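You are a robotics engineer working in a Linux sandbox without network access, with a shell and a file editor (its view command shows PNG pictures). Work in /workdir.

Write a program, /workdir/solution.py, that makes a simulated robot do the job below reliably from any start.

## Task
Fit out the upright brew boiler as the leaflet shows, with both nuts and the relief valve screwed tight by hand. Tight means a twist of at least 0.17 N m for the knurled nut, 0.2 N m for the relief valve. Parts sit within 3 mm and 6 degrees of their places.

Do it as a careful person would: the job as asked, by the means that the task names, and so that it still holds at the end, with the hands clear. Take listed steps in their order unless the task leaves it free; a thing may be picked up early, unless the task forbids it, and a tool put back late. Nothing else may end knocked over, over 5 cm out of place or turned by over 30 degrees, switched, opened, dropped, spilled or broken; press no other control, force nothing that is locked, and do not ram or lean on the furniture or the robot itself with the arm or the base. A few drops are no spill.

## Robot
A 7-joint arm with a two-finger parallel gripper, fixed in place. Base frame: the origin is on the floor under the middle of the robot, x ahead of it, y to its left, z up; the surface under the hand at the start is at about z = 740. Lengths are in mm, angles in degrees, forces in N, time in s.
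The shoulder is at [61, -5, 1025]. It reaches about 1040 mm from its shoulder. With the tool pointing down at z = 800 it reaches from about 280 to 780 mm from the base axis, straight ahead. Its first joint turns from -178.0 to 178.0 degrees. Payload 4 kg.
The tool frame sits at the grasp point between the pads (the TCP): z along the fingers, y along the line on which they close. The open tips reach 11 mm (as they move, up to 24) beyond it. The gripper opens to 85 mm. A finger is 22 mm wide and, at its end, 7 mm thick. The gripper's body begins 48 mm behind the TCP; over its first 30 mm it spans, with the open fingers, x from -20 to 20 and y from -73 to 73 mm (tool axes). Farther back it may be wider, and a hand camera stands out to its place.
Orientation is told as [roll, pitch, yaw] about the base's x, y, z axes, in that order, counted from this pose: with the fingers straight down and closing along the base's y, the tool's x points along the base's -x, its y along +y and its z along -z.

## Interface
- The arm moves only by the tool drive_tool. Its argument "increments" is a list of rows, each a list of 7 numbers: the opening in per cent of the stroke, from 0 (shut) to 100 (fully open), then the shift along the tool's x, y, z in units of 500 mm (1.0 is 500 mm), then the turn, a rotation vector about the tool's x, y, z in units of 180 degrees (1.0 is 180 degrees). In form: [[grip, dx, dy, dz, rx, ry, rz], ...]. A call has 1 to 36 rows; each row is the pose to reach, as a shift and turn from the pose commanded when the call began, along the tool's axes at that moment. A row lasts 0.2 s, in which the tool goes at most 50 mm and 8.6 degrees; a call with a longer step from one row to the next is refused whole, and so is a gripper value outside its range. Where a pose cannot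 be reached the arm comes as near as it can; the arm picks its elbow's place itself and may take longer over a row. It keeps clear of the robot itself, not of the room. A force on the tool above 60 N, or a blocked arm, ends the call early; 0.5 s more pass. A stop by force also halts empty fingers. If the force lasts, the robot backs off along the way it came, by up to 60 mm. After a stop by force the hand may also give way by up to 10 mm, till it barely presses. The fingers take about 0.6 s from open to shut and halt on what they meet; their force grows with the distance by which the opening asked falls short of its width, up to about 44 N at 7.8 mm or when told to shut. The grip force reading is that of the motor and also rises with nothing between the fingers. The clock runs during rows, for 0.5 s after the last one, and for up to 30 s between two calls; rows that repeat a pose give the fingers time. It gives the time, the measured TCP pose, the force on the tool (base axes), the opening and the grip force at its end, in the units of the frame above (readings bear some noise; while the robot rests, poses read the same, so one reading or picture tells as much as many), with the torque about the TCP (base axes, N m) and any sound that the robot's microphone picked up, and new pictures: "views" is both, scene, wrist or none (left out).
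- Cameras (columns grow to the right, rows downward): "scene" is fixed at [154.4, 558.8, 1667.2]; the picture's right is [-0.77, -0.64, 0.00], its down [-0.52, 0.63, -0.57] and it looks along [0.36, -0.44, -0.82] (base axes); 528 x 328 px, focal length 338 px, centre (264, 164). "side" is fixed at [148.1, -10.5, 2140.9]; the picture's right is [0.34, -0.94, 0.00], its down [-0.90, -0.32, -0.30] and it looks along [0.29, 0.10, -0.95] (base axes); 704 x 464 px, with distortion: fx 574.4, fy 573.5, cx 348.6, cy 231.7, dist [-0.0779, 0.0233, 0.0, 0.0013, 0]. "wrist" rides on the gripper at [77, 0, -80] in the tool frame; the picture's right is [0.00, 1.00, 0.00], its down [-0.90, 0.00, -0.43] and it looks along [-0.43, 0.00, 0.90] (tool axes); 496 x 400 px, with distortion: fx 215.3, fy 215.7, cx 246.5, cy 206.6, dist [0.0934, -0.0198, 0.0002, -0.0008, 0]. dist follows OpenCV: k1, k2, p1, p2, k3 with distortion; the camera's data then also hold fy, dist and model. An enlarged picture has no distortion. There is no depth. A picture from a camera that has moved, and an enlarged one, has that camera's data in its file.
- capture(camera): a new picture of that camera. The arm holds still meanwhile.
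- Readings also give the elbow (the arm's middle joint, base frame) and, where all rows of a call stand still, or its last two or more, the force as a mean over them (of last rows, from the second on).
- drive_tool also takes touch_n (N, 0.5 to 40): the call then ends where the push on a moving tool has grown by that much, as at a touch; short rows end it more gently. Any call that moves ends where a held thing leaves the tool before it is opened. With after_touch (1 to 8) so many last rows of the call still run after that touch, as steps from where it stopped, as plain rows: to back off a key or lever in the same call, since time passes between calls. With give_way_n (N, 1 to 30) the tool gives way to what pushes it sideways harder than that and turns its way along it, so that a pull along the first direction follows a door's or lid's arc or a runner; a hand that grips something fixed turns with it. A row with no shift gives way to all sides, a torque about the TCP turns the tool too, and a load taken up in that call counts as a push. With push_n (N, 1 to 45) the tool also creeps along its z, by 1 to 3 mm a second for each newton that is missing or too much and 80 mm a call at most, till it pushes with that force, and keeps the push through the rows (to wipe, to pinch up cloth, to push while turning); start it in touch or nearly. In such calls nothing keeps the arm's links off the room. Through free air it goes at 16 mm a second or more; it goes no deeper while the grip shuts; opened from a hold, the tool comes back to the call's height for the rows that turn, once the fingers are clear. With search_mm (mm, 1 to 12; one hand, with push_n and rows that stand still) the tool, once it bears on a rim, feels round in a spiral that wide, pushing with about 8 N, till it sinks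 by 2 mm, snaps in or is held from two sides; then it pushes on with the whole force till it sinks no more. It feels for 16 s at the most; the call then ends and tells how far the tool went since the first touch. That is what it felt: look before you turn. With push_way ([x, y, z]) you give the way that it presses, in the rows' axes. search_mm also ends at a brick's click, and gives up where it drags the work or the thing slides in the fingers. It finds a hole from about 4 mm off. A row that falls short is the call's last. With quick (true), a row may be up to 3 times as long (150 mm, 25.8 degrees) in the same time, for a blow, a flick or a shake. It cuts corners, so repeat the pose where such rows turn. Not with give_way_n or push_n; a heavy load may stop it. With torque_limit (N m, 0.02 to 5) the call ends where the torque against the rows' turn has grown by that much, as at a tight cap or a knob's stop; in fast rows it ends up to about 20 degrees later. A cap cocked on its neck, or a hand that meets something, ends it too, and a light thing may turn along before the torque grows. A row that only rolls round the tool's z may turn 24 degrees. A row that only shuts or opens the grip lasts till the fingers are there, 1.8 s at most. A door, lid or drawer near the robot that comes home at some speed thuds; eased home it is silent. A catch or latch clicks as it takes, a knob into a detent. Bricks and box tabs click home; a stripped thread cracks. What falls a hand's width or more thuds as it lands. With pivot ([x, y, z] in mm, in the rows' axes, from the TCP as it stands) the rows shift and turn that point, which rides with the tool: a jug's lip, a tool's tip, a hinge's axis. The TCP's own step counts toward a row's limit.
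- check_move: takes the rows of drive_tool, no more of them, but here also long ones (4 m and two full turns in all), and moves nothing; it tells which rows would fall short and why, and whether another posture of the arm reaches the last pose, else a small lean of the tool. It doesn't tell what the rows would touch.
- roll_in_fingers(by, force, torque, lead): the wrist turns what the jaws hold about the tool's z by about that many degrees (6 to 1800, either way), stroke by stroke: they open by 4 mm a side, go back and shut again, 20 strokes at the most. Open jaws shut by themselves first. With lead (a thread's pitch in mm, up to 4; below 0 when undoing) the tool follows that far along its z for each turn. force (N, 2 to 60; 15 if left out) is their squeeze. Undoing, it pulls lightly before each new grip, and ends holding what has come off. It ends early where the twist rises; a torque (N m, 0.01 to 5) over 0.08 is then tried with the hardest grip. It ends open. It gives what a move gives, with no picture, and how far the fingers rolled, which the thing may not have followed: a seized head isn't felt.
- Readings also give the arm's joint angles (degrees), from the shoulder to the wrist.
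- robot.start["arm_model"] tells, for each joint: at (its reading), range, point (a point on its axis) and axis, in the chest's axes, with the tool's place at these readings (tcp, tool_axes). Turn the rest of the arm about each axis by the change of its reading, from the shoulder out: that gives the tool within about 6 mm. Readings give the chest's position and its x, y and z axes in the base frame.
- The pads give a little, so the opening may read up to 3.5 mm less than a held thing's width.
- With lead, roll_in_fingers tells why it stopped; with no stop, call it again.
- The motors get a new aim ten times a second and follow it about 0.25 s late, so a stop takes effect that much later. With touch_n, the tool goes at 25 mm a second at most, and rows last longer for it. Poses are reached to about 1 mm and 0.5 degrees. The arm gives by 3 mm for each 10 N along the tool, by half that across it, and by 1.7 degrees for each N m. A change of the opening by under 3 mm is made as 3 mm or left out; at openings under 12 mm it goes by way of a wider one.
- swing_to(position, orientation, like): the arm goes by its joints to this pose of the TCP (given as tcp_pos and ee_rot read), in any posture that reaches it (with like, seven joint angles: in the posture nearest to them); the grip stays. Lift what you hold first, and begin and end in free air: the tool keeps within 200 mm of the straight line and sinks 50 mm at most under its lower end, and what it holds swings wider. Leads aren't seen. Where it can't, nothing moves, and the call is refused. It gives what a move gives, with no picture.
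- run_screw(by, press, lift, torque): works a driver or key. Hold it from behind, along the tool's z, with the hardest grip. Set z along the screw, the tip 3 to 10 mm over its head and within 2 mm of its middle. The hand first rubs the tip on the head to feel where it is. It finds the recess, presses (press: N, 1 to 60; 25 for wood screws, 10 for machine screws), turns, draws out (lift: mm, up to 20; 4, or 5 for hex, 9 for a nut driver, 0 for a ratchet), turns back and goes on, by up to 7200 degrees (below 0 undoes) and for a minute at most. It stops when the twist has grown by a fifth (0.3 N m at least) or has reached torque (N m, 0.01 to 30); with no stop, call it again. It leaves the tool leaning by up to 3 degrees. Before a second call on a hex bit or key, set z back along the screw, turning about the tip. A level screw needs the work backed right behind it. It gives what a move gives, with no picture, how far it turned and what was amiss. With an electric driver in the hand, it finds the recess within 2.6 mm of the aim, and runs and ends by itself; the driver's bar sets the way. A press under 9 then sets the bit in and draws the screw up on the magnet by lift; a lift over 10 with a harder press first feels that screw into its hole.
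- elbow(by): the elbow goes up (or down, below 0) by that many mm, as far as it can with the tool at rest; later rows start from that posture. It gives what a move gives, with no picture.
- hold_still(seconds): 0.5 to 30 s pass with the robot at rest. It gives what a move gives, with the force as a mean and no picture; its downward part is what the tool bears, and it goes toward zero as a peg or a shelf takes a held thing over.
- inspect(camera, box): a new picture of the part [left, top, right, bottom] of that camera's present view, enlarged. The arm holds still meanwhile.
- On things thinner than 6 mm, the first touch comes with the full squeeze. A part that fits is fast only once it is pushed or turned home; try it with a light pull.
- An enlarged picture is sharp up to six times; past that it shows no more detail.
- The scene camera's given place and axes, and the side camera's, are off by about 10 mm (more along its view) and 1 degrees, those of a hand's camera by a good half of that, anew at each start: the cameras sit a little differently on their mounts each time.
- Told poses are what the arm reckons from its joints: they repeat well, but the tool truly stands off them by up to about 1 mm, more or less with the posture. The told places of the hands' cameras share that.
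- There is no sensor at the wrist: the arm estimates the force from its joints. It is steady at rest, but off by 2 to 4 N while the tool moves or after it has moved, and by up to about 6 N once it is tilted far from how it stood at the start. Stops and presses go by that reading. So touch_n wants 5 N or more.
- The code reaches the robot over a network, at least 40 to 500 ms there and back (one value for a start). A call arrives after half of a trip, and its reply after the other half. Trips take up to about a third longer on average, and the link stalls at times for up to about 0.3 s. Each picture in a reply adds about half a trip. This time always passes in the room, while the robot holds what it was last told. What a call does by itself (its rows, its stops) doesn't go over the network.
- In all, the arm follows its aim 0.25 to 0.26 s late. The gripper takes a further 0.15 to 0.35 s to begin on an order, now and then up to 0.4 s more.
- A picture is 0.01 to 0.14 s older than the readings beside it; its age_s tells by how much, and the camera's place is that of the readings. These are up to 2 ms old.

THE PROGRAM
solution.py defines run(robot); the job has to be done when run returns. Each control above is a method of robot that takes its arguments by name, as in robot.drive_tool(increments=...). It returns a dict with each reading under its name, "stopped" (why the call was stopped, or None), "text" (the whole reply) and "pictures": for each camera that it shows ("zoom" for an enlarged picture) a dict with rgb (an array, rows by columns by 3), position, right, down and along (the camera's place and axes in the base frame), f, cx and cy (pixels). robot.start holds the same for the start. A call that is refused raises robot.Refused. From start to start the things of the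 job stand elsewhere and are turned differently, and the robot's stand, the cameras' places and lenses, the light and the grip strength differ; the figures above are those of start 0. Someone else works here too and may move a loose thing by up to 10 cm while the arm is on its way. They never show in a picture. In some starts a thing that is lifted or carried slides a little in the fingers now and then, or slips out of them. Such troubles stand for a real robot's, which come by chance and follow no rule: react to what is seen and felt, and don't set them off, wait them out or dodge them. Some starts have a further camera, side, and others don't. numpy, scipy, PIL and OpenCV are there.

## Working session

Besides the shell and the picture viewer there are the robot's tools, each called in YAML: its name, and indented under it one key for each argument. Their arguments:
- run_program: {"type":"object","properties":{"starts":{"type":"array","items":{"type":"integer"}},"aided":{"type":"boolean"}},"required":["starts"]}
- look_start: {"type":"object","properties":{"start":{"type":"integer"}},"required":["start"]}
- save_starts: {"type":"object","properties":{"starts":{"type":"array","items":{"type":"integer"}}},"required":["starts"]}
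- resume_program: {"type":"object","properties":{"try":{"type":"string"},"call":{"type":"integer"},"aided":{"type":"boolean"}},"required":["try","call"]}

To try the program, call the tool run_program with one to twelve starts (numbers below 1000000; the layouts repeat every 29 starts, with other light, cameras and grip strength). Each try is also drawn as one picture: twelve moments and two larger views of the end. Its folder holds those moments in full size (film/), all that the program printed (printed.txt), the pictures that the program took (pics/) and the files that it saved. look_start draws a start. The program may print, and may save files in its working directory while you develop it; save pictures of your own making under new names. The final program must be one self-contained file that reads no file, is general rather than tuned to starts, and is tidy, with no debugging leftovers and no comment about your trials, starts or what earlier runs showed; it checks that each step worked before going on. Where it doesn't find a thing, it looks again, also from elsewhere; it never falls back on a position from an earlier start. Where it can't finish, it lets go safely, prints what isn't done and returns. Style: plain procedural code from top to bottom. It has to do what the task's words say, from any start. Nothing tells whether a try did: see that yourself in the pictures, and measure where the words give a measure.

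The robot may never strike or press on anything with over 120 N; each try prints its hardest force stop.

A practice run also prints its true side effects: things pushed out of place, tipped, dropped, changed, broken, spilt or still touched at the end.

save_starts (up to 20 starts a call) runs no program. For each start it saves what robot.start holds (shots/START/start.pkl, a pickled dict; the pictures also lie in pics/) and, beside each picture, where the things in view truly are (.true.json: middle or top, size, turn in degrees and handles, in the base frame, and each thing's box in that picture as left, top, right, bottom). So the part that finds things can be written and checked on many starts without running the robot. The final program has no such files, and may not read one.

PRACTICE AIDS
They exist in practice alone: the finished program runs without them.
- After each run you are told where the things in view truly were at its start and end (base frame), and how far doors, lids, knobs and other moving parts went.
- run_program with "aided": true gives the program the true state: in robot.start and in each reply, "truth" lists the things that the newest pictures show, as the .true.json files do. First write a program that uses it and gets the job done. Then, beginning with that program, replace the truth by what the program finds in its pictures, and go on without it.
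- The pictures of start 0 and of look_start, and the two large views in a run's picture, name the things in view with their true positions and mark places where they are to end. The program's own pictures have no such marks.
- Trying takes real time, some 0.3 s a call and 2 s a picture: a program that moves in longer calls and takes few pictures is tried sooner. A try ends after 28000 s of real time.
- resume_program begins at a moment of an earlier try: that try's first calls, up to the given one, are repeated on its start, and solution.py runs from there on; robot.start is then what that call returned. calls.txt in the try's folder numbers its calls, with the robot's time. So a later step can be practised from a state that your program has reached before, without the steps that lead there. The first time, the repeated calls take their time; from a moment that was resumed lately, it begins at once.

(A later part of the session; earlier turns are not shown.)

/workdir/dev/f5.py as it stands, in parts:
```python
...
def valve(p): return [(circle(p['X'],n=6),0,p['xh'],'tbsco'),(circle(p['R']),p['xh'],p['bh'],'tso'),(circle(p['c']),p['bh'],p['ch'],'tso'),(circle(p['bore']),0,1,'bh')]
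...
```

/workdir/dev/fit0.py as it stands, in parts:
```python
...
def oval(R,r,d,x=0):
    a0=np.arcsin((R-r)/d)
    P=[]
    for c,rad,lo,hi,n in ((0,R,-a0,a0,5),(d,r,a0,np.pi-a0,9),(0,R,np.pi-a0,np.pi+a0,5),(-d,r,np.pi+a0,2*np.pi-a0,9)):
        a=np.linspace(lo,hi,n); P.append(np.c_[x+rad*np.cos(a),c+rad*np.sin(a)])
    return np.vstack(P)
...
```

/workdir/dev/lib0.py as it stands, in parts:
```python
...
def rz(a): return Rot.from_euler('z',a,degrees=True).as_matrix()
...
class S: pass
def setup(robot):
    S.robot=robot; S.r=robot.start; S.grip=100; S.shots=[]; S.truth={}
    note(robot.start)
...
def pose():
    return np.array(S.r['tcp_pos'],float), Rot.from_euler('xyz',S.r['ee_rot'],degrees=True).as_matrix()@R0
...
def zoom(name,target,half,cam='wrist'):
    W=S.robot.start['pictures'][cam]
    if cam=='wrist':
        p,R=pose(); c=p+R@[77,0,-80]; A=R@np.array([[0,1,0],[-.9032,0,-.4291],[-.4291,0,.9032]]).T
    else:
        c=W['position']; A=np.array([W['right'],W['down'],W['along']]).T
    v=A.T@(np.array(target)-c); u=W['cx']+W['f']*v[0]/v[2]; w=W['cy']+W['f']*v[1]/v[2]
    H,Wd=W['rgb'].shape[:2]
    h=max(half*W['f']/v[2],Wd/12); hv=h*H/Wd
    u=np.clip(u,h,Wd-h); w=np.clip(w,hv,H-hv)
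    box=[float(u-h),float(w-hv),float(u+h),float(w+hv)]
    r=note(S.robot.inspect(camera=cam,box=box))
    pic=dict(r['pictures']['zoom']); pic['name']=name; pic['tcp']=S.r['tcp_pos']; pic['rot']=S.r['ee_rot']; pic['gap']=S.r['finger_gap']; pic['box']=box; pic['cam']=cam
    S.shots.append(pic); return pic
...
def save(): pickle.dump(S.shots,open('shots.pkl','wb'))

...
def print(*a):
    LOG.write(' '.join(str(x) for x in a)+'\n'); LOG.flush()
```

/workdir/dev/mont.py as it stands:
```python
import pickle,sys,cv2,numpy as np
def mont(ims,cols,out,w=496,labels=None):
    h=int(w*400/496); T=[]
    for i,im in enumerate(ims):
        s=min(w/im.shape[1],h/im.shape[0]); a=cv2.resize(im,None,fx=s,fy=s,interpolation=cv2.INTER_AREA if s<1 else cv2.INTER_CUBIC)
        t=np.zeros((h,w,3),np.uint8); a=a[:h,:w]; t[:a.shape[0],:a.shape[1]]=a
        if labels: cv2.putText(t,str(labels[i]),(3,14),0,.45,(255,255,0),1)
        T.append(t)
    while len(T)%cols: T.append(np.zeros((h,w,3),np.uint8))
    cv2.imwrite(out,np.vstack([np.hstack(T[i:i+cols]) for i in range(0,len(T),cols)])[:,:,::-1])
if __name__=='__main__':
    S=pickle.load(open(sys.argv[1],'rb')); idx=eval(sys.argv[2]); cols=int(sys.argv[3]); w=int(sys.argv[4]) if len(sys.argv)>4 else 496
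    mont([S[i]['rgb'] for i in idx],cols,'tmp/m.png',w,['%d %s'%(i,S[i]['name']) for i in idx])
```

```bash
cd /workdir; d=$(ls -d runs/* | tail -1); echo $d; cat $d/log.txt | cut -c1-420
```

```text
runs/006_start0
at flange gasket 29.2 [573.4, 465.9, 774.8] [0.1, 0.0, 12.5] F [-1.8, 0.9, 1.1] T [-0.07, -0.2, -0.1] gap 68.0 0.2 None []
shut 30.6 [573.4, 466.2, 774.1] [0.1, 0.0, 13.0] F [-2.0, 1.3, 0.8] T [-0.04, -0.22, -0.12] gap 53.9 17.5 None []
lift 32.4 [572.8, 465.6, 835.3] [0.1, 0.0, 13.0] F [1.7, 0.7, -1.6] T [-0.09, 0.15, -0.22] gap 53.9 17.4 None []
   truth [([574.0, 466.0, 819.0], -76.0, 2, [817.0, 821.0])]
over 41.9 [567.3, 154.3, 921.6] [0.4, 0.1, -69.2] F [2.4, 0.8, -0.6] T [-0.02, 0.38, -0.2] gap 53.9 16.4 None []
down 45.1 [567.0, 154.1, 886.9] [-0.1, 0.0, -69.2] F [-1.2, 0.9, 2.2] T [-0.1, -0.04, -0.07] gap 53.9 16.8 None []
   truth [([568.0, 154.0, 867.0], -159.0, 0, [866.0, 869.0])]
at coiled heating element 63.0 [607.1, -189.2, 846.9] [0.0, -0.1, -60.0] F [-1.8, -0.6, -0.9] T [-0.01, -0.25, 0.06] gap 68.9 0.1 None []
shut 64.9 [607.1, -189.3, 846.9] [0.0, -0.2, -59.5] F [-1.9, -0.7, -0.8] T [0.05, -0.28, 0.06] gap 53.9 43.9 None []
lift 66.5 [606.8, -189.5, 907.4] [0.3, 0.1, -59.5] F [0.0, 0.7, -4.1] T [-0.06, 0.11, 0.02] gap 53.9 43.4 None []
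   truth [([607.0, -189.0, 851.0], 31.0, 1, [800.0, 902.0])]
over 74.9 [566.7, 153.8, 989.8] [0.1, 0.3, -69.1] F [-0.5, -0.6, -3.0] T [-0.02, -0.1, -0.09] gap 53.9 43.2 None []
in 78.3 [567.2, 154.3, 923.7] [0.1, 0.3, -69.1] F [0.1, 0.1, -5.5] T [0.06, 0.0, 0.0] gap 53.9 43.7 None []
STOP stopped in row 13: the force on the tool changed by as much as was asked; the commanded pose now lies on the row's line, as far along as the tool got
down 86.4 [567.1, 153.7, 889.7] [0.1, -0.2, -69.1] F [0.4, -0.3, -1.5] T [0.25, 0.08, 0.01] gap 53.9 43.5 stopped in row 13: the force on the tool changed by as much as was asked; the commanded pose now lies on the row's line, as far along as the tool got ["stopped in row 13: the force on the tool changed by as much as was asked; the commanded pose now lies on the row's line, as far along as the tool got"]
   truth [([567.0, 154.0, 833.0], 21.0, 0, [783.0, 884.0])]
at knurled nut 105.3 [350.1, 418.4, 766.0] [0.0, 0.0, -60.1] F [-0.6, -1.2, -1.0] T [0.21, 0.05, -0.08] gap 38.5 0.0 None []
shut 106.7 [350.7, 417.3, 765.7] [0.0, 0.0, -60.1] F [-0.5, -1.4, -0.8] T [0.25, -0.05, -0.06] gap 24.9 43.6 None []
lift 108.3 [350.9, 418.1, 826.0] [0.1, 0.0, -60.1] F [1.3, 1.2, -2.0] T [-0.16, 0.31, -0.04] gap 24.9 43.9 None []
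   truth [([351.0, 418.0, 746.0], 62.0, 0, [740.0, 752.0]), ([351.0, 419.0, 807.0], 62.0, 0, [800.0, 813.0]), ([393.0, 314.0, 746.0], 101.0, 0, [740.0, 752.0])]
over 116.2 [553.9, 187.5, 927.4] [0.1, -0.2, -68.8] F [-0.9, 1.1, 0.0] T [-0.11, -0.12, -0.07] gap 24.9 43.8 None []
STOP stopped in row 10: the force on the tool changed by as much as was asked; the commanded pose now lies on the row's line, as far along as the tool got
touch 119.2 [554.3, 187.4, 909.8] [0.1, -0.2, -69.3] F [2.6, -0.5, 1.6] T [0.24, 0.32, 0.01] gap 24.9 43.6 stopped in row 10: the force on the tool changed by as much as was asked; the commanded pose now lies on the row's line, as far along as the tool got ["stopped in row 10: the force on the tool changed by as much as was asked; the commanded pose now lies on the row's line, as far along as the tool got"]
   truth [([351.0, 418.0, 746.0], 62.0, 0, [740.0, 752.0]), ([351.0, 419.0, 807.0], 62.0, 0, [800.0, 813.0]), ([351.0, 418.0, 940.0], 62.0, 0, [934.0, 946.0]), ([556.0, 189.0, 940.0], 53.0, 0, [934.0, 946.0]), ([554.0, 188.0, 908.0], 53.0, 0, [902.0, 914.0]), ([554.0, 188.0, 890.0], 53.0, 0, [884.0, 896.0]), ([393.0, 314.0, 746.0], 101.0, 0, [740.0, 752.0])]
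roll 168.4 [554.7, 186.9, 908.9] [0.6, 0.0, 110.5] F [-0.9, 1.6, -1.4] T [-0.17, 0.02, 0.04] gap 37.6 0.0 None ['fingers rolled: 720.0', 'strokes: 5']
   truth [([351.0, 418.0, 746.0], 62.0, 0, [740.0, 752.0]), ([351.0, 419.0, 807.0], 62.0, 0, [800.0, 813.0]), ([351.0, 418.0, 940.0], 62.0, 0, [934.0, 946.0]), ([556.0, 189.0, 940.0], 53.0, 0, [934.0, 946.0]), ([554.0, 188.0, 908.0], 53.0, 0, [902.0, 914.0]), ([554.0, 188.0, 888.0], 53.0, 0, [882.0, 894.0]), ([393.0, 314.0, 746.0], 101.0, 0, [740.0, 752.0])]
t: 168.4
tcp_pos: [554.7, 186.9, 908.9]
ee_rot: [0.6, 0.0, 110.5]
force: [-0.9, 1.6, -1.4]
mean force: [-0.93, 1.52, -1.39]
wrist_torque: [-0.17, 0.02, 0.04]
finger_gap: 37.6
gripper_force: 0.0
joint angles: [35.6, 38.2, 26.2, 80.9, -17.4, 65.5, -76.4]
elbow: [276.9, 147.9, 1354.1]
chest position: [0.1, -0.1, 1024.9]
chest axes: [[1.0, 0.0, 0.0], [0.0, 1.0, 0.0], [0.0, 0.0, 1.0]]
fingers rolled: 720.0
strokes: 5
roll 228.2 [555.5, 187.0, 907.8] [1.5, -0.1, 110.1] F [-0.1, 1.2, -0.7] T [-0.2, 0.0, -0.07] gap 37.6 0.0 None ['fingers rolled: 720.0', 'strokes: 6']
   truth [([351.0, 418.0, 746.0], 62.0, 0, [740.0, 752.0]), ([351.0, 419.0, 807.0], 62.0, 0, [800.0, 813.0]), ([351.0, 418.0, 940.0], 62.0, 0, [934.0, 946.0]), ([556.0, 189.0, 940.0], 53.0, 0, [934.0, 946.0]), ([554.0, 188.0, 908.0], 53.0, 0, [902.0, 914.0]), ([554.0, 187.0, 886.0], 53.0, 0, [880.0, 892.0]), ([393.0, 314.0, 746.0], 101.0, 0, [740.0, 752.0])]
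roll 289.2 [554.6, 187.5, 906.7] [2.1, 0.4, 109.6] F [0.4, 1.2, 1.4] T [-0.16, 0.11, 0.01] gap 37.6 0.0 None ['fingers rolled: 720.0', 'strokes: 6']
   truth [([351.0, 418.0, 746.0], 62.0, 0, [740.0, 752.0]), ([351.0, 419.0, 807.0], 62.0, 0, [800.0, 813.0]), ([351.0, 418.0, 940.0], 62.0, 0, [934.0, 946.0]), ([556.0, 189.0, 940.0], 53.0, 0, [934.0, 946.0]), ([554.0, 188.0, 908.0], 53.0, 0, [902.0, 914.0]), ([554.0, 187.0, 884.0], 57.0, 0, [878.0, 890.0]), ([393.0, 314.0, 746.0], 101.0, 0, [740.0, 752.0])]
roll 302.0 [554.5, 187.9, 907.0] [1.5, 0.9, 93.1] F [-0.2, 1.1, 0.8] T [-0.24, -0.06, -0.21] gap 37.2 0.1 the twist at the wrist rose to the torque asked for ['fingers rolled: 1.0', 'strokes: 2', 'stopped: the twist at the wrist rose to the torque asked for']
   truth [([351.0, 418.0, 746.0], 62.0, 0, [740.0, 752.0]), ([351.0, 419.0, 807.0], 62.0, 0, [800.0, 813.0]), ([351.0, 418.0, 940.0], 62.0, 0, [934.0, 946.0]), ([556.0, 189.0, 940.0], 53.0, 0, [934.0, 946.0]), ([554.0, 188.0, 908.0], 53.0, 0, [902.0, 914.0]), ([554.0, 187.0, 884.0], 49.0, 0, [878.0, 890.0]), ([393.0, 314.0, 746.0], 101.0, 0, [740.0, 752.0])]
at knurled nut 316.0 [426.1, 274.5, 909.8] [1.1, 0.7, -23.3] F [0.5, -0.2, 1.7] T [0.07, 0.1, -0.1] gap 38.7 0.1 None ['out of reach, approached as far as the arm can: row 1 (row 1: joint 6, 7 at its end (1 is at the shoulder); short by 30.0 mm and 7.0 degrees)']
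shut 317.3 [425.3, 273.3, 906.9] [1.5, 0.5, -23.3] F [-0.3, 0.8, 2.0] T [-0.01, -0.03, 0.05] gap 0.0 35.3 None ['out of reach, approached as far as the arm can: row 1 (row 1: joint 6, 7 at its end (1 is at the shoulder); short by 28.0 mm and 7.0 degrees)']
lift 318.2 [424.4, 272.4, 905.9] [1.5, 0.5, -23.8] F [-1.0, 1.5, 1.5] T [-0.19, -0.04, 0.05] gap 0.0 35.1 None ['out of reach, approached as far as the arm can: row 1 (row 1: joint 6, 7 at its end (1 is at the shoulder); short by 13.0 mm and 5.0 degrees)']
   truth [([351.0, 418.0, 746.0], 62.0, 0, [740.0, 752.0]), ([351.0, 419.0, 807.0], 62.0, 0, [800.0, 813.0]), ([351.0, 418.0, 940.0], 62.0, 0, [934.0, 946.0]), ([556.0, 189.0, 940.0], 53.0, 0, [934.0, 946.0]), ([554.0, 188.0, 908.0], 53.0, 0, [902.0, 914.0]), ([554.0, 187.0, 884.0], 49.0, 0, [878.0, 890.0]), ([393.0, 314.0, 746.0], 101.0, 0, [740.0, 752.0])]
over 323.6 [437.5, 250.8, 932.1] [2.1, 0.2, -27.0] F [0.9, -0.3, -1.4] T [0.01, 0.25, -0.02] gap 0.0 34.8 None ['out of reach, approached as far as the arm can: row 1 (row 1: joint 6, 7 at its end (1 is at the shoulder); short by 28.0 mm and 6.0 degrees)']
```

```bash
cd /workdir
cat > dev/m0.py <<'EOF'
from scipy.spatial.transform import Rotation
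def frame(shift=(0, 0, 0), turn=(0, 0, 0)):
    T = np.eye(4); T[:3, :3] = Rotation.from_rotvec(turn, degrees=True).as_matrix(); T[:3, 3] = shift
    return T
inv=np.linalg.inv
DOWN=np.diag([-1.,1,-1,1])
def rotvec(T): return Rotation.from_matrix(T[:3,:3]).as_rotvec(degrees=True)
def tool():
    T=np.eye(4); T[:3,3],T[:3,:3]=pose(); return T
def drive(poses,grips=None,**kw):
    rows=[]
    for i,T in enumerate(poses):
        D=inv(S.cmd)@T
        if grips is not None: S.grip=grips[i] if np.ndim(grips) else grips
        rows.append([float(v) for v in (S.grip,*(D[:3,3]/500),*(rotvec(D)/180))])
    r=note(S.robot.drive_tool(increments=rows,**kw))
    S.cmd=tool() if r['stopped'] else poses[-1]
    return r
def line(G,step=40,turn=8,hold=0,**kw):
    D=inv(S.cmd)@G; n=max(1,int(np.ceil(max(np.linalg.norm(D[:3,3])/step,np.linalg.norm(rotvec(D))/turn))))
    return drive([S.cmd@frame(D[:3,3]*i/n,rotvec(D)*i/n) for i in range(1,n+1)]+[G]*hold,**kw)
def at(p,yaw,tilt=0): return frame(p,(0,0,yaw))@DOWN@frame(turn=(0,tilt,0))
def err(tag):
    T=tool(); print(tag,S.r['t'],'e',np.round(T[:3,3]-S.cmd[:3,3],1),np.round(rotvec(T@inv(S.cmd)),1),'z',S.r['tcp_pos'][2],'yaw',S.r['ee_rot'][2],'F',S.r['force'],'Tz',S.r['wrist_torque'][2],'gap',S.r['finger_gap'],S.r['gripper_force'],(S.r['stopped'] or '')[:60],[l[:90] for l in S.r['text'].split('\n') if not any(l.startswith(k) for k in('t:','tcp_pos','ee_rot','force','mean force','wrist_t','finger_gap','gripper_f','joint','elbow','chest','stopped'))])
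def tip(g): return float(np.interp(g,[0,14.5,25.1,38.3,55.1,68.3,85.1],[24.1,24.2,23.8,22.6,19.95,16.9,11]))
def tr(name):
    t=S.truth[name][-1] if name!='knurled nut' else None
    print('   truth',[(t['centre'],t['yaw'],t['tilt']) for t in S.last if t['name']==name])
_note=note
def note(r):
    if r.get('truth'): S.last=r['truth']
    return _note(r)
def over(p,yaw,z=960,tilt=0):
    G=S.cmd.copy(); G[2,3]=z; line(G); line(at([p[0],p[1],z],yaw,tilt))
def grip(w): return drive([S.cmd],max(0,w/.85))
def screw(xy,z,yaws,w,name,pitch,tilt=0,n=14,lim=.3):
    for k in range(n):
        def P(y,z): return at([*xy,z-tip(w)+8],y,tilt)@frame((0,0,8-tip(w)))
        m=int(np.ceil(abs(yaws[1]-yaws[0])/(20 if tilt==0 else 8)))
        ys=np.linspace(yaws[0],yaws[1],m+1)
        y0=(S.r['ee_rot'][2]-yaws[1]+20)%360+yaws[1]-20
        back=np.linspace(y0,yaws[0],max(2,int(abs(y0-yaws[0])/(20 if tilt==0 else 8))+2))[1:]
        drive([P(y,z) for y in back]); grip(w-3)
        r=drive([P(y,z-pitch*(yaws[0]-y)/360) for y in ys[1:]],torque_limit=lim); err('stroke')
        z-=pitch*(yaws[0]-yaws[1])/360
        if r['stopped']: break
        grip(w+9)
    zoom(name,[*xy,z-15],30); tr(name)
    grip(w+9); err('open'); drive([P(y,z) for y in np.linspace(S.r['ee_rot'][2],S.r['ee_rot'][2]+30,5)[1:]]) if False else None
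    for lim in (.5,.9):
        grip(0); err('hard'); C=S.cmd.copy(); c=frame([*xy,0])
        drive([c@frame(turn=(0,0,-3*i))@inv(c)@C for i in range(1,13)],torque_limit=lim); err('tight %.1f'%lim); zoom(name,[*xy,z-15],30); tr(name); grip(w+9); err('open'); line(C)
def run(robot):
    setup(robot); S.cmd=tool(); S.grip=78
    B=np.array([587.64,161.75]); by=20.82
    def on(x,y,z): return np.r_[B+(rz(by)@[x,y,0])[:2],z]
    over([392.8,314],-60); grip(38); line(at([392.8,314,780],-60)); err('hover')
    for d in ([.5,0,0],[.5,0,0],[0,.5,0],[0,.5,0],[-1,-1,0],[0,0,-5],[0,0,-5]):
        line(frame(d)@S.cmd); err(str(d))
    line(S.cmd,hold=3); err('hold'); line(at([392.8,314,765.8],-60)); err('at'); grip(0); err('shut')
    q=on(-22,-36,893+2+tip(25)); over(q,by-90); line(at(q+[0,0,4],by-90)); err('over')
    line(at(q-[0,0,14],by-90),step=2,touch_n=5); err('touch')
    screw(q[:2],S.cmd[2,3],(-20,-190),25,'knurled nut',1.0)
    over([627.9,-14.4],-100); grip(26); line(at([627.9,-14.4,809+24],-100)); grip(0); err('probe')
    G=frame((0,0,70))@S.cmd; line(G,step=10); err('lift'); zoom('probe',G[:3,3]-[0,0,35],40); zoom('probe',G[:3,3]-[0,0,35],50,'scene')
    q=on(-22,0,878+49+8+24); over(q,by,980); line(at(q+[0,0,5],by)); err('over')
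    line(at(q-[0,0,55],by),step=3,touch_n=6); err('touch'); zoom('probe in',q-[0,0,60],40); tr('thermostat probe')
    line(frame((0,0,-12))@S.cmd,step=1,touch_n=20); err('push'); zoom('probe in',q-[0,0,60],40); tr('thermostat probe')
    grip(22); over([590.7,382.1],-77); grip(36); line(at([590.7,382.1,754.5+23.9],-77)); grip(21); err('washer')
    q=on(41,0,867+2.5+23.9-1.5); over(q,by); line(at(q+[0,0,20],by)); zoom('washer',q,30); line(at(q,by),step=2,touch_n=5); err('down'); grip(31); line(at(q+[0,0,50],by)); zoom('washer on',q-[0,0,20],30); tr('copper washer')
    save()
EOF
cat dev/lib0.py dev/m0.py > solution.py; grep -n . runs/006_start0/calls.txt | sed -n '52,72p' | cut -c1-60 | tr '\n' ';'; grep roll_in runs/006_start0/calls.txt | cut -c1-60
```

```text
52:52 82.5 s inspect;53:53 86.4 s drive_tool;54:54 88.2 s drive_tool;55:55 89.2 s drive_tool;56:56 89.4 s inspect;57:57 90.3 s drive_tool;58:58 93.5 s drive_tool;59:59 96.5 s drive_tool;60:60 98.1 s drive_tool;61:61 99.1 s drive_tool;62:62 100.2 s drive_tool;63:63 101.2 s drive_tool;64:64 102.2 s drive_tool;65:65 103.2 s drive_tool;66:66 104.2 s drive_tool;67:67 105.3 s drive_tool;68:68 106.7 s drive_tool;69:69 108.3 s drive_tool;70:70 108.4 s inspect;71:71 109.9 s drive_tool;72:72 112.1 s drive_tool;80 168.4 s roll_in_fingers
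82 228.2 s roll_in_fingers
84 289.2 s roll_in_fingers
86 302.0 s roll_in_fingers
```

```bash
cd /workdir; sed -i 's/^    over(\[392.8,314\],-60); grip(38)/    over([500,250],200); over([392.8,314],-60); grip(38)/; s/setup(robot); S.cmd=tool(); S.grip=78/setup(robot); S.cmd=tool(); S.grip=44/' dev/m0.py; python3 - <<'EOF'
s=open('/workdir/dev/lib0.py').read()
s=s.replace("W=S.robot.start['pictures'][cam]","W=pickle.load(open('/workdir/shots/0/start.pkl','rb'))['pictures'][cam]")
open('/workdir/dev/lib1.py','w').write(s)
EOF
cat dev/lib1.py dev/m0.py > solution.py
```

```text
(no output)
```

resume_program:
  try: "006_start0"
  call: 87
  aided: true

```text
start 0: the program ran to its end; ended at 506 s after 116 calls; force stops 0; side effects: none; picture: runs/007_start0/film.png
truly, at the start (base frame, mm): upright brew boiler middle [588.0, 162.0, 816.0], turned 21.0 degrees; flange gasket middle [574.0, 465.0, 757.0], turned -77.0 degrees; coiled heating element middle [607.0, -189.0, 790.0], turned 31.0 degrees; thermostat probe middle [628.0, -14.0, 787.0], turned -86.0 degrees; copper washer middle [591.0, 382.0, 757.0], turned -77.0 degrees; knurled nut middle [351.0, 418.0, 746.0], turned 62.0 degrees; knurled nut middle [393.0, 314.0, 746.0], turned 101.0 degrees; relief valve middle [586.0, 0.0, 760.0], turned -164.0 degrees; kitting board middle [587.0, -67.0, 790.0], turned -86.0 degrees
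truly, at the end (base frame, mm): upright brew boiler middle [587.0, 161.0, 816.0], turned 21.0 degrees; flange gasket middle [567.0, 153.0, 867.0], turned -160.0 degrees; coiled heating element middle [567.0, 153.0, 833.0], turned 21.0 degrees; thermostat probe middle [567.0, 153.0, 869.0], turned 35.0 degrees; copper washer middle [626.0, 176.0, 869.0], turned 21.0 degrees; knurled nut middle [554.0, 187.0, 884.0], turned 49.0 degrees; knurled nut middle [580.0, 120.0, 884.0], turned 79.0 degrees; relief valve middle [586.0, 0.0, 760.0], turned -164.0 degrees; leaflet middle [858.0, 161.0, 873.0], turned -89.0 degrees; kitting board middle [587.0, -67.0, 790.0], turned -86.0 degrees; kitting board middle [542.0, 411.0, 748.0], turned -77.0 degrees
```

```bash
cd /workdir; d=$(ls -d runs/* | tail -1); echo $d; cat $d/log.txt | cut -c1-220
```

```text
runs/007_start0
hover 313.2 e [-0.6  0.1  0.5] [ 0.   0.1 -0.1] z 780.5 yaw -60.1 F [-0.2, 0.6, 0.0] Tz -0.07 gap 37.2 0.1  []
[0.5, 0, 0] 314.0 e [-0.5  0.5  0.4] [ 0.1  0.  -0.1] z 780.4 yaw -60.1 F [-0.6, 0.2, -0.2] Tz -0.14 gap 37.2 0.1  []
[0.5, 0, 0] 314.8 e [-0.2 -0.5  0.2] [ 0.1  0.  -0.1] z 780.2 yaw -60.1 F [-0.5, -0.3, 0.3] Tz -0.11 gap 37.2 0.0  []
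[0, 0.5, 0] 315.7 e [-0.2 -0.9  0.3] [ 0.1  0.  -0.1] z 780.3 yaw -60.1 F [-0.4, -0.5, 0.2] Tz -0.1 gap 37.2 0.2  []
[0, 0.5, 0] 316.5 e [-0.3  0.4  0.2] [ 0.1  0.  -0.1] z 780.2 yaw -60.1 F [0.6, 0.2, -0.4] Tz -0.11 gap 37.2 0.1  []
[-1, -1, 0] 317.3 e [0.2 0.6 0.2] [ 0.1  0.  -0.1] z 780.2 yaw -60.1 F [0.4, -0.4, -0.2] Tz -0.05 gap 37.2 0.2  []
[0, 0, -5] 318.1 e [-0.6  0.2  0.3] [ 0.1  0.  -0.1] z 775.3 yaw -60.1 F [1.0, 0.4, 1.5] Tz -0.03 gap 37.2 0.1  []
[0, 0, -5] 319.0 e [-0.1  0.2  0. ] [ 0.   0.1 -0.1] z 770.0 yaw -60.1 F [0.4, -0.1, 1.9] Tz 0.0 gap 37.2 0.0  []
hold 320.4 e [0.  0.2 0.2] [ 0.1  0.  -0.1] z 770.2 yaw -60.1 F [0.5, 0.2, 1.7] Tz 0.0 gap 37.2 0.0  []
at 321.2 e [-0.1  0.2 -0.1] [ 0.   0.1 -0.1] z 765.7 yaw -60.1 F [-1.6, 0.4, 0.0] Tz -0.12 gap 37.2 0.0  []
shut 322.5 e [ 0.   0.1 -0.1] [-0.   0.1 -0.1] z 765.7 yaw -60.1 F [-1.7, 0.2, 0.1] Tz -0.11 gap 24.4 43.5  []
over 327.9 e [-0.1 -0.5  0.8] [ 0.2  0.1 -0.1] z 923.6 yaw -69.3 F [0.9, 1.0, 0.5] Tz -0.12 gap 24.4 44.1  []
touch 330.2 e [0. 0. 0.] [ 0.  0. -0.] z 909.5 yaw -69.2 F [0.9, 0.2, 0.3] Tz 0.02 gap 24.4 44.0 stopped in row 9: the force on the tool changed by as much a []
stroke 336.3 e [ 0.3 -0.5  0.6] [ 0.  -0.3  0.2] z 909.6 yaw 170.2 F [-0.2, 3.2, 2.3] Tz -0.02 gap 24.9 23.0  []
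stroke 344.3 e [ 0.1 -0.4 -0.3] [ 0.1 -0.   0. ] z 908.3 yaw 170.0 F [0.3, -1.4, 0.0] Tz -0.17 gap 24.9 15.9  []
stroke 352.4 e [ 0.  -0.3 -1.1] [ 0.1 -0.1 -0.2] z 907.0 yaw 169.8 F [0.2, -1.6, -0.3] Tz -0.07 gap 24.4 16.5  []
stroke 361.4 e [-0.3 -0.2 -1.1] [ 0.1 -0.2  0. ] z 906.5 yaw 170.0 F [1.3, -2.2, 1.8] Tz -0.18 gap 24.9 17.0  []
stroke 369.1 e [ 0.1 -0.4 -0.5] [ 0.1 -0.1 -0.3] z 906.6 yaw 169.7 F [0.3, -0.2, 1.3] Tz -0.07 gap 24.9 20.9  []
stroke 378.4 e [ 0.9 -0.6 -0.9] [ 0.1 -0.3 -0.3] z 905.8 yaw 169.7 F [2.8, -2.5, -0.4] Tz 0.09 gap 24.4 16.6  []
stroke 386.3 e [-0.5 -0.1 -1. ] [ 0.  -0.3 -0.2] z 905.2 yaw 169.8 F [-0.5, -4.4, 1.1] Tz 0.01 gap 24.9 16.5  []
stroke 394.1 e [ 0.  -0.1 -1.4] [ 0.1 -0.1 -0.3] z 904.3 yaw 169.7 F [0.2, -3.2, 0.9] Tz -0.1 gap 24.9 16.5  []
stroke 402.3 e [-0.2  0.  -1.2] [-0.  -0.2 -0.3] z 904.1 yaw 169.7 F [-1.2, -1.0, -0.3] Tz -0.07 gap 24.4 16.7  []
stroke 410.1 e [-0.5 -0.4 -0.9] [ 0.1 -0.2 -0.5] z 903.9 yaw 169.5 F [0.6, -3.2, 0.1] Tz 0.04 gap 24.9 21.6  []
stroke 418.0 e [-0.2 -0.4 -0.7] [-0.  -0.2 -0.4] z 903.6 yaw 169.6 F [-2.0, -0.6, 1.3] Tz -0.15 gap 24.9 16.8  []
stroke 426.2 e [-0.5 -0.1 -1.2] [-0.  -0.1 -0.4] z 902.6 yaw 169.6 F [0.0, -3.1, 0.7] Tz -0.07 gap 24.4 17.1  []
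stroke 434.4 e [ 0.1 -0.2 -0.4] [ 0.1 -0.2  0. ] z 903.0 yaw 170.0 F [0.1, -1.6, 3.4] Tz -0.14 gap 24.4 17.5  []
stroke 441.6 e [0. 0. 0.] [-0. -0.  0.] z 902.0 yaw -29.7 F [-0.3, 1.0, -1.3] Tz -0.25 gap 24.4 17.0 stopped in row 2: the torque grew by the amount asked; the c []
   truth [([554.0, 187.0, 884.0], 49.0, 0), ([580.0, 120.0, 884.0], 102.0, 0)]
open 443.1 e [ 0.9 -0.7  0. ] [0.  0.1 0.1] z 902.0 yaw -29.6 F [0.8, 1.4, -1.0] Tz -0.02 gap 33.7 0.1  []
hard 444.3 e [ 1.  -0.4  0. ] [0.1 0.  0.1] z 902.0 yaw -29.6 F [2.0, 1.8, -1.1] Tz 0.0 gap 24.4 44.2  []
tight 0.5 448.9 e [ 0.3 -0.3  0. ] [0.3 0.  0.7] z 902.0 yaw -65.0 F [0.6, -0.5, 2.0] Tz 0.3 gap 24.9 43.5  []
   truth [([554.0, 187.0, 884.0], 49.0, 0), ([580.0, 120.0, 884.0], 80.0, 0)]
open 450.3 e [ 0.4 -0.3  0. ] [0.3 0.  0.1] z 902.0 yaw -65.6 F [0.1, 0.2, 0.6] Tz -0.05 gap 34.3 0.1  []
hard 453.1 e [ 1.  -0.6  0.3] [ 0.1 -0.2  0.2] z 902.3 yaw -29.5 F [-0.4, 1.7, 0.6] Tz 0.18 gap 24.4 43.8  []
tight 0.9 456.6 e [ 0.1 -0.1  0.1] [-0.1 -0.   1. ] z 902.1 yaw -64.7 F [1.6, 1.7, -0.7] Tz 0.4 gap 24.9 43.6  []
   truth [([554.0, 187.0, 884.0], 49.0, 0), ([580.0, 120.0, 884.0], 79.0, 0)]
open 457.9 e [ 0.1 -0.2  0.2] [-0.1 -0.   0.3] z 902.2 yaw -65.4 F [1.8, 1.6, -0.5] Tz -0.05 gap 34.3 0.1  []
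probe 467.3 e [0.8 0.1 0.3] [-0.1 -0.2  0.2] z 833.3 yaw -99.8 F [0.5, -2.2, 1.3] Tz -0.07 gap 13.6 44.0  []
lift 469.3 e [1.4 0.2 0.2] [-0.1 -0.2  0.2] z 903.2 yaw -99.8 F [1.0, 1.6, 0.1] Tz -0.14 gap 13.6 43.8  []
over 476.9 e [ 0.3 -0.1  0.7] [ 0.2 -0.2  0.2] z 964.7 yaw 21.0 F [-2.0, 0.9, 1.8] Tz -0.02 gap 13.6 43.8  []
touch 481.5 e [0. 0. 0.] [ 0. -0. -0.] z 915.2 yaw 21.0 F [-0.4, 0.6, 0.7] Tz 0.01 gap 13.6 43.3 stopped in row 20: the force on the tool changed by as much  []
   truth [([567.0, 153.0, 869.0], 35.0, 0)]
push 484.8 e [0. 0. 0.] [ 0. -0. -0.] z 915.2 yaw 21.0 F [0.3, 0.7, 1.4] Tz 0.0 gap 13.6 43.9 stopped in row 12: the force on the tool changed by as much  []
   truth [([567.0, 154.0, 869.0], 35.0, 0)]
washer 494.6 e [ 0.4 -0.7 -0.9] [-0.1  0.1  0.1] z 777.5 yaw -76.9 F [-3.0, 0.8, 0.2] Tz -0.06 gap 24.0 17.2  []
down 503.4 e [ 0.4  0.1 -0.4] [-0.   0.  -0.2] z 891.5 yaw 20.6 F [0.8, 0.8, 0.1] Tz 0.01 gap 24.0 17.2  []
   truth [([626.0, 176.0, 869.0], 21.0, 0)]
```

```bash
cd /workdir; python3 dev/mont.py runs/007_start0/shots.pkl "[0,3,4,5,6,7,8]" 4 400; cp runs/002_start0/pics/004_zoom.png tmp/l.png; python3 -c "
import cv2
a=cv2.imread('tmp/m.png'); l=cv2.imread('tmp/l.png')[70:200,290:420]; l=cv2.resize(l,(400,322),interpolation=cv2.INTER_CUBIC); a[-322:,-400:]=l; cv2.imwrite('tmp/m.png',a)"
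```

```text
(no output)
```

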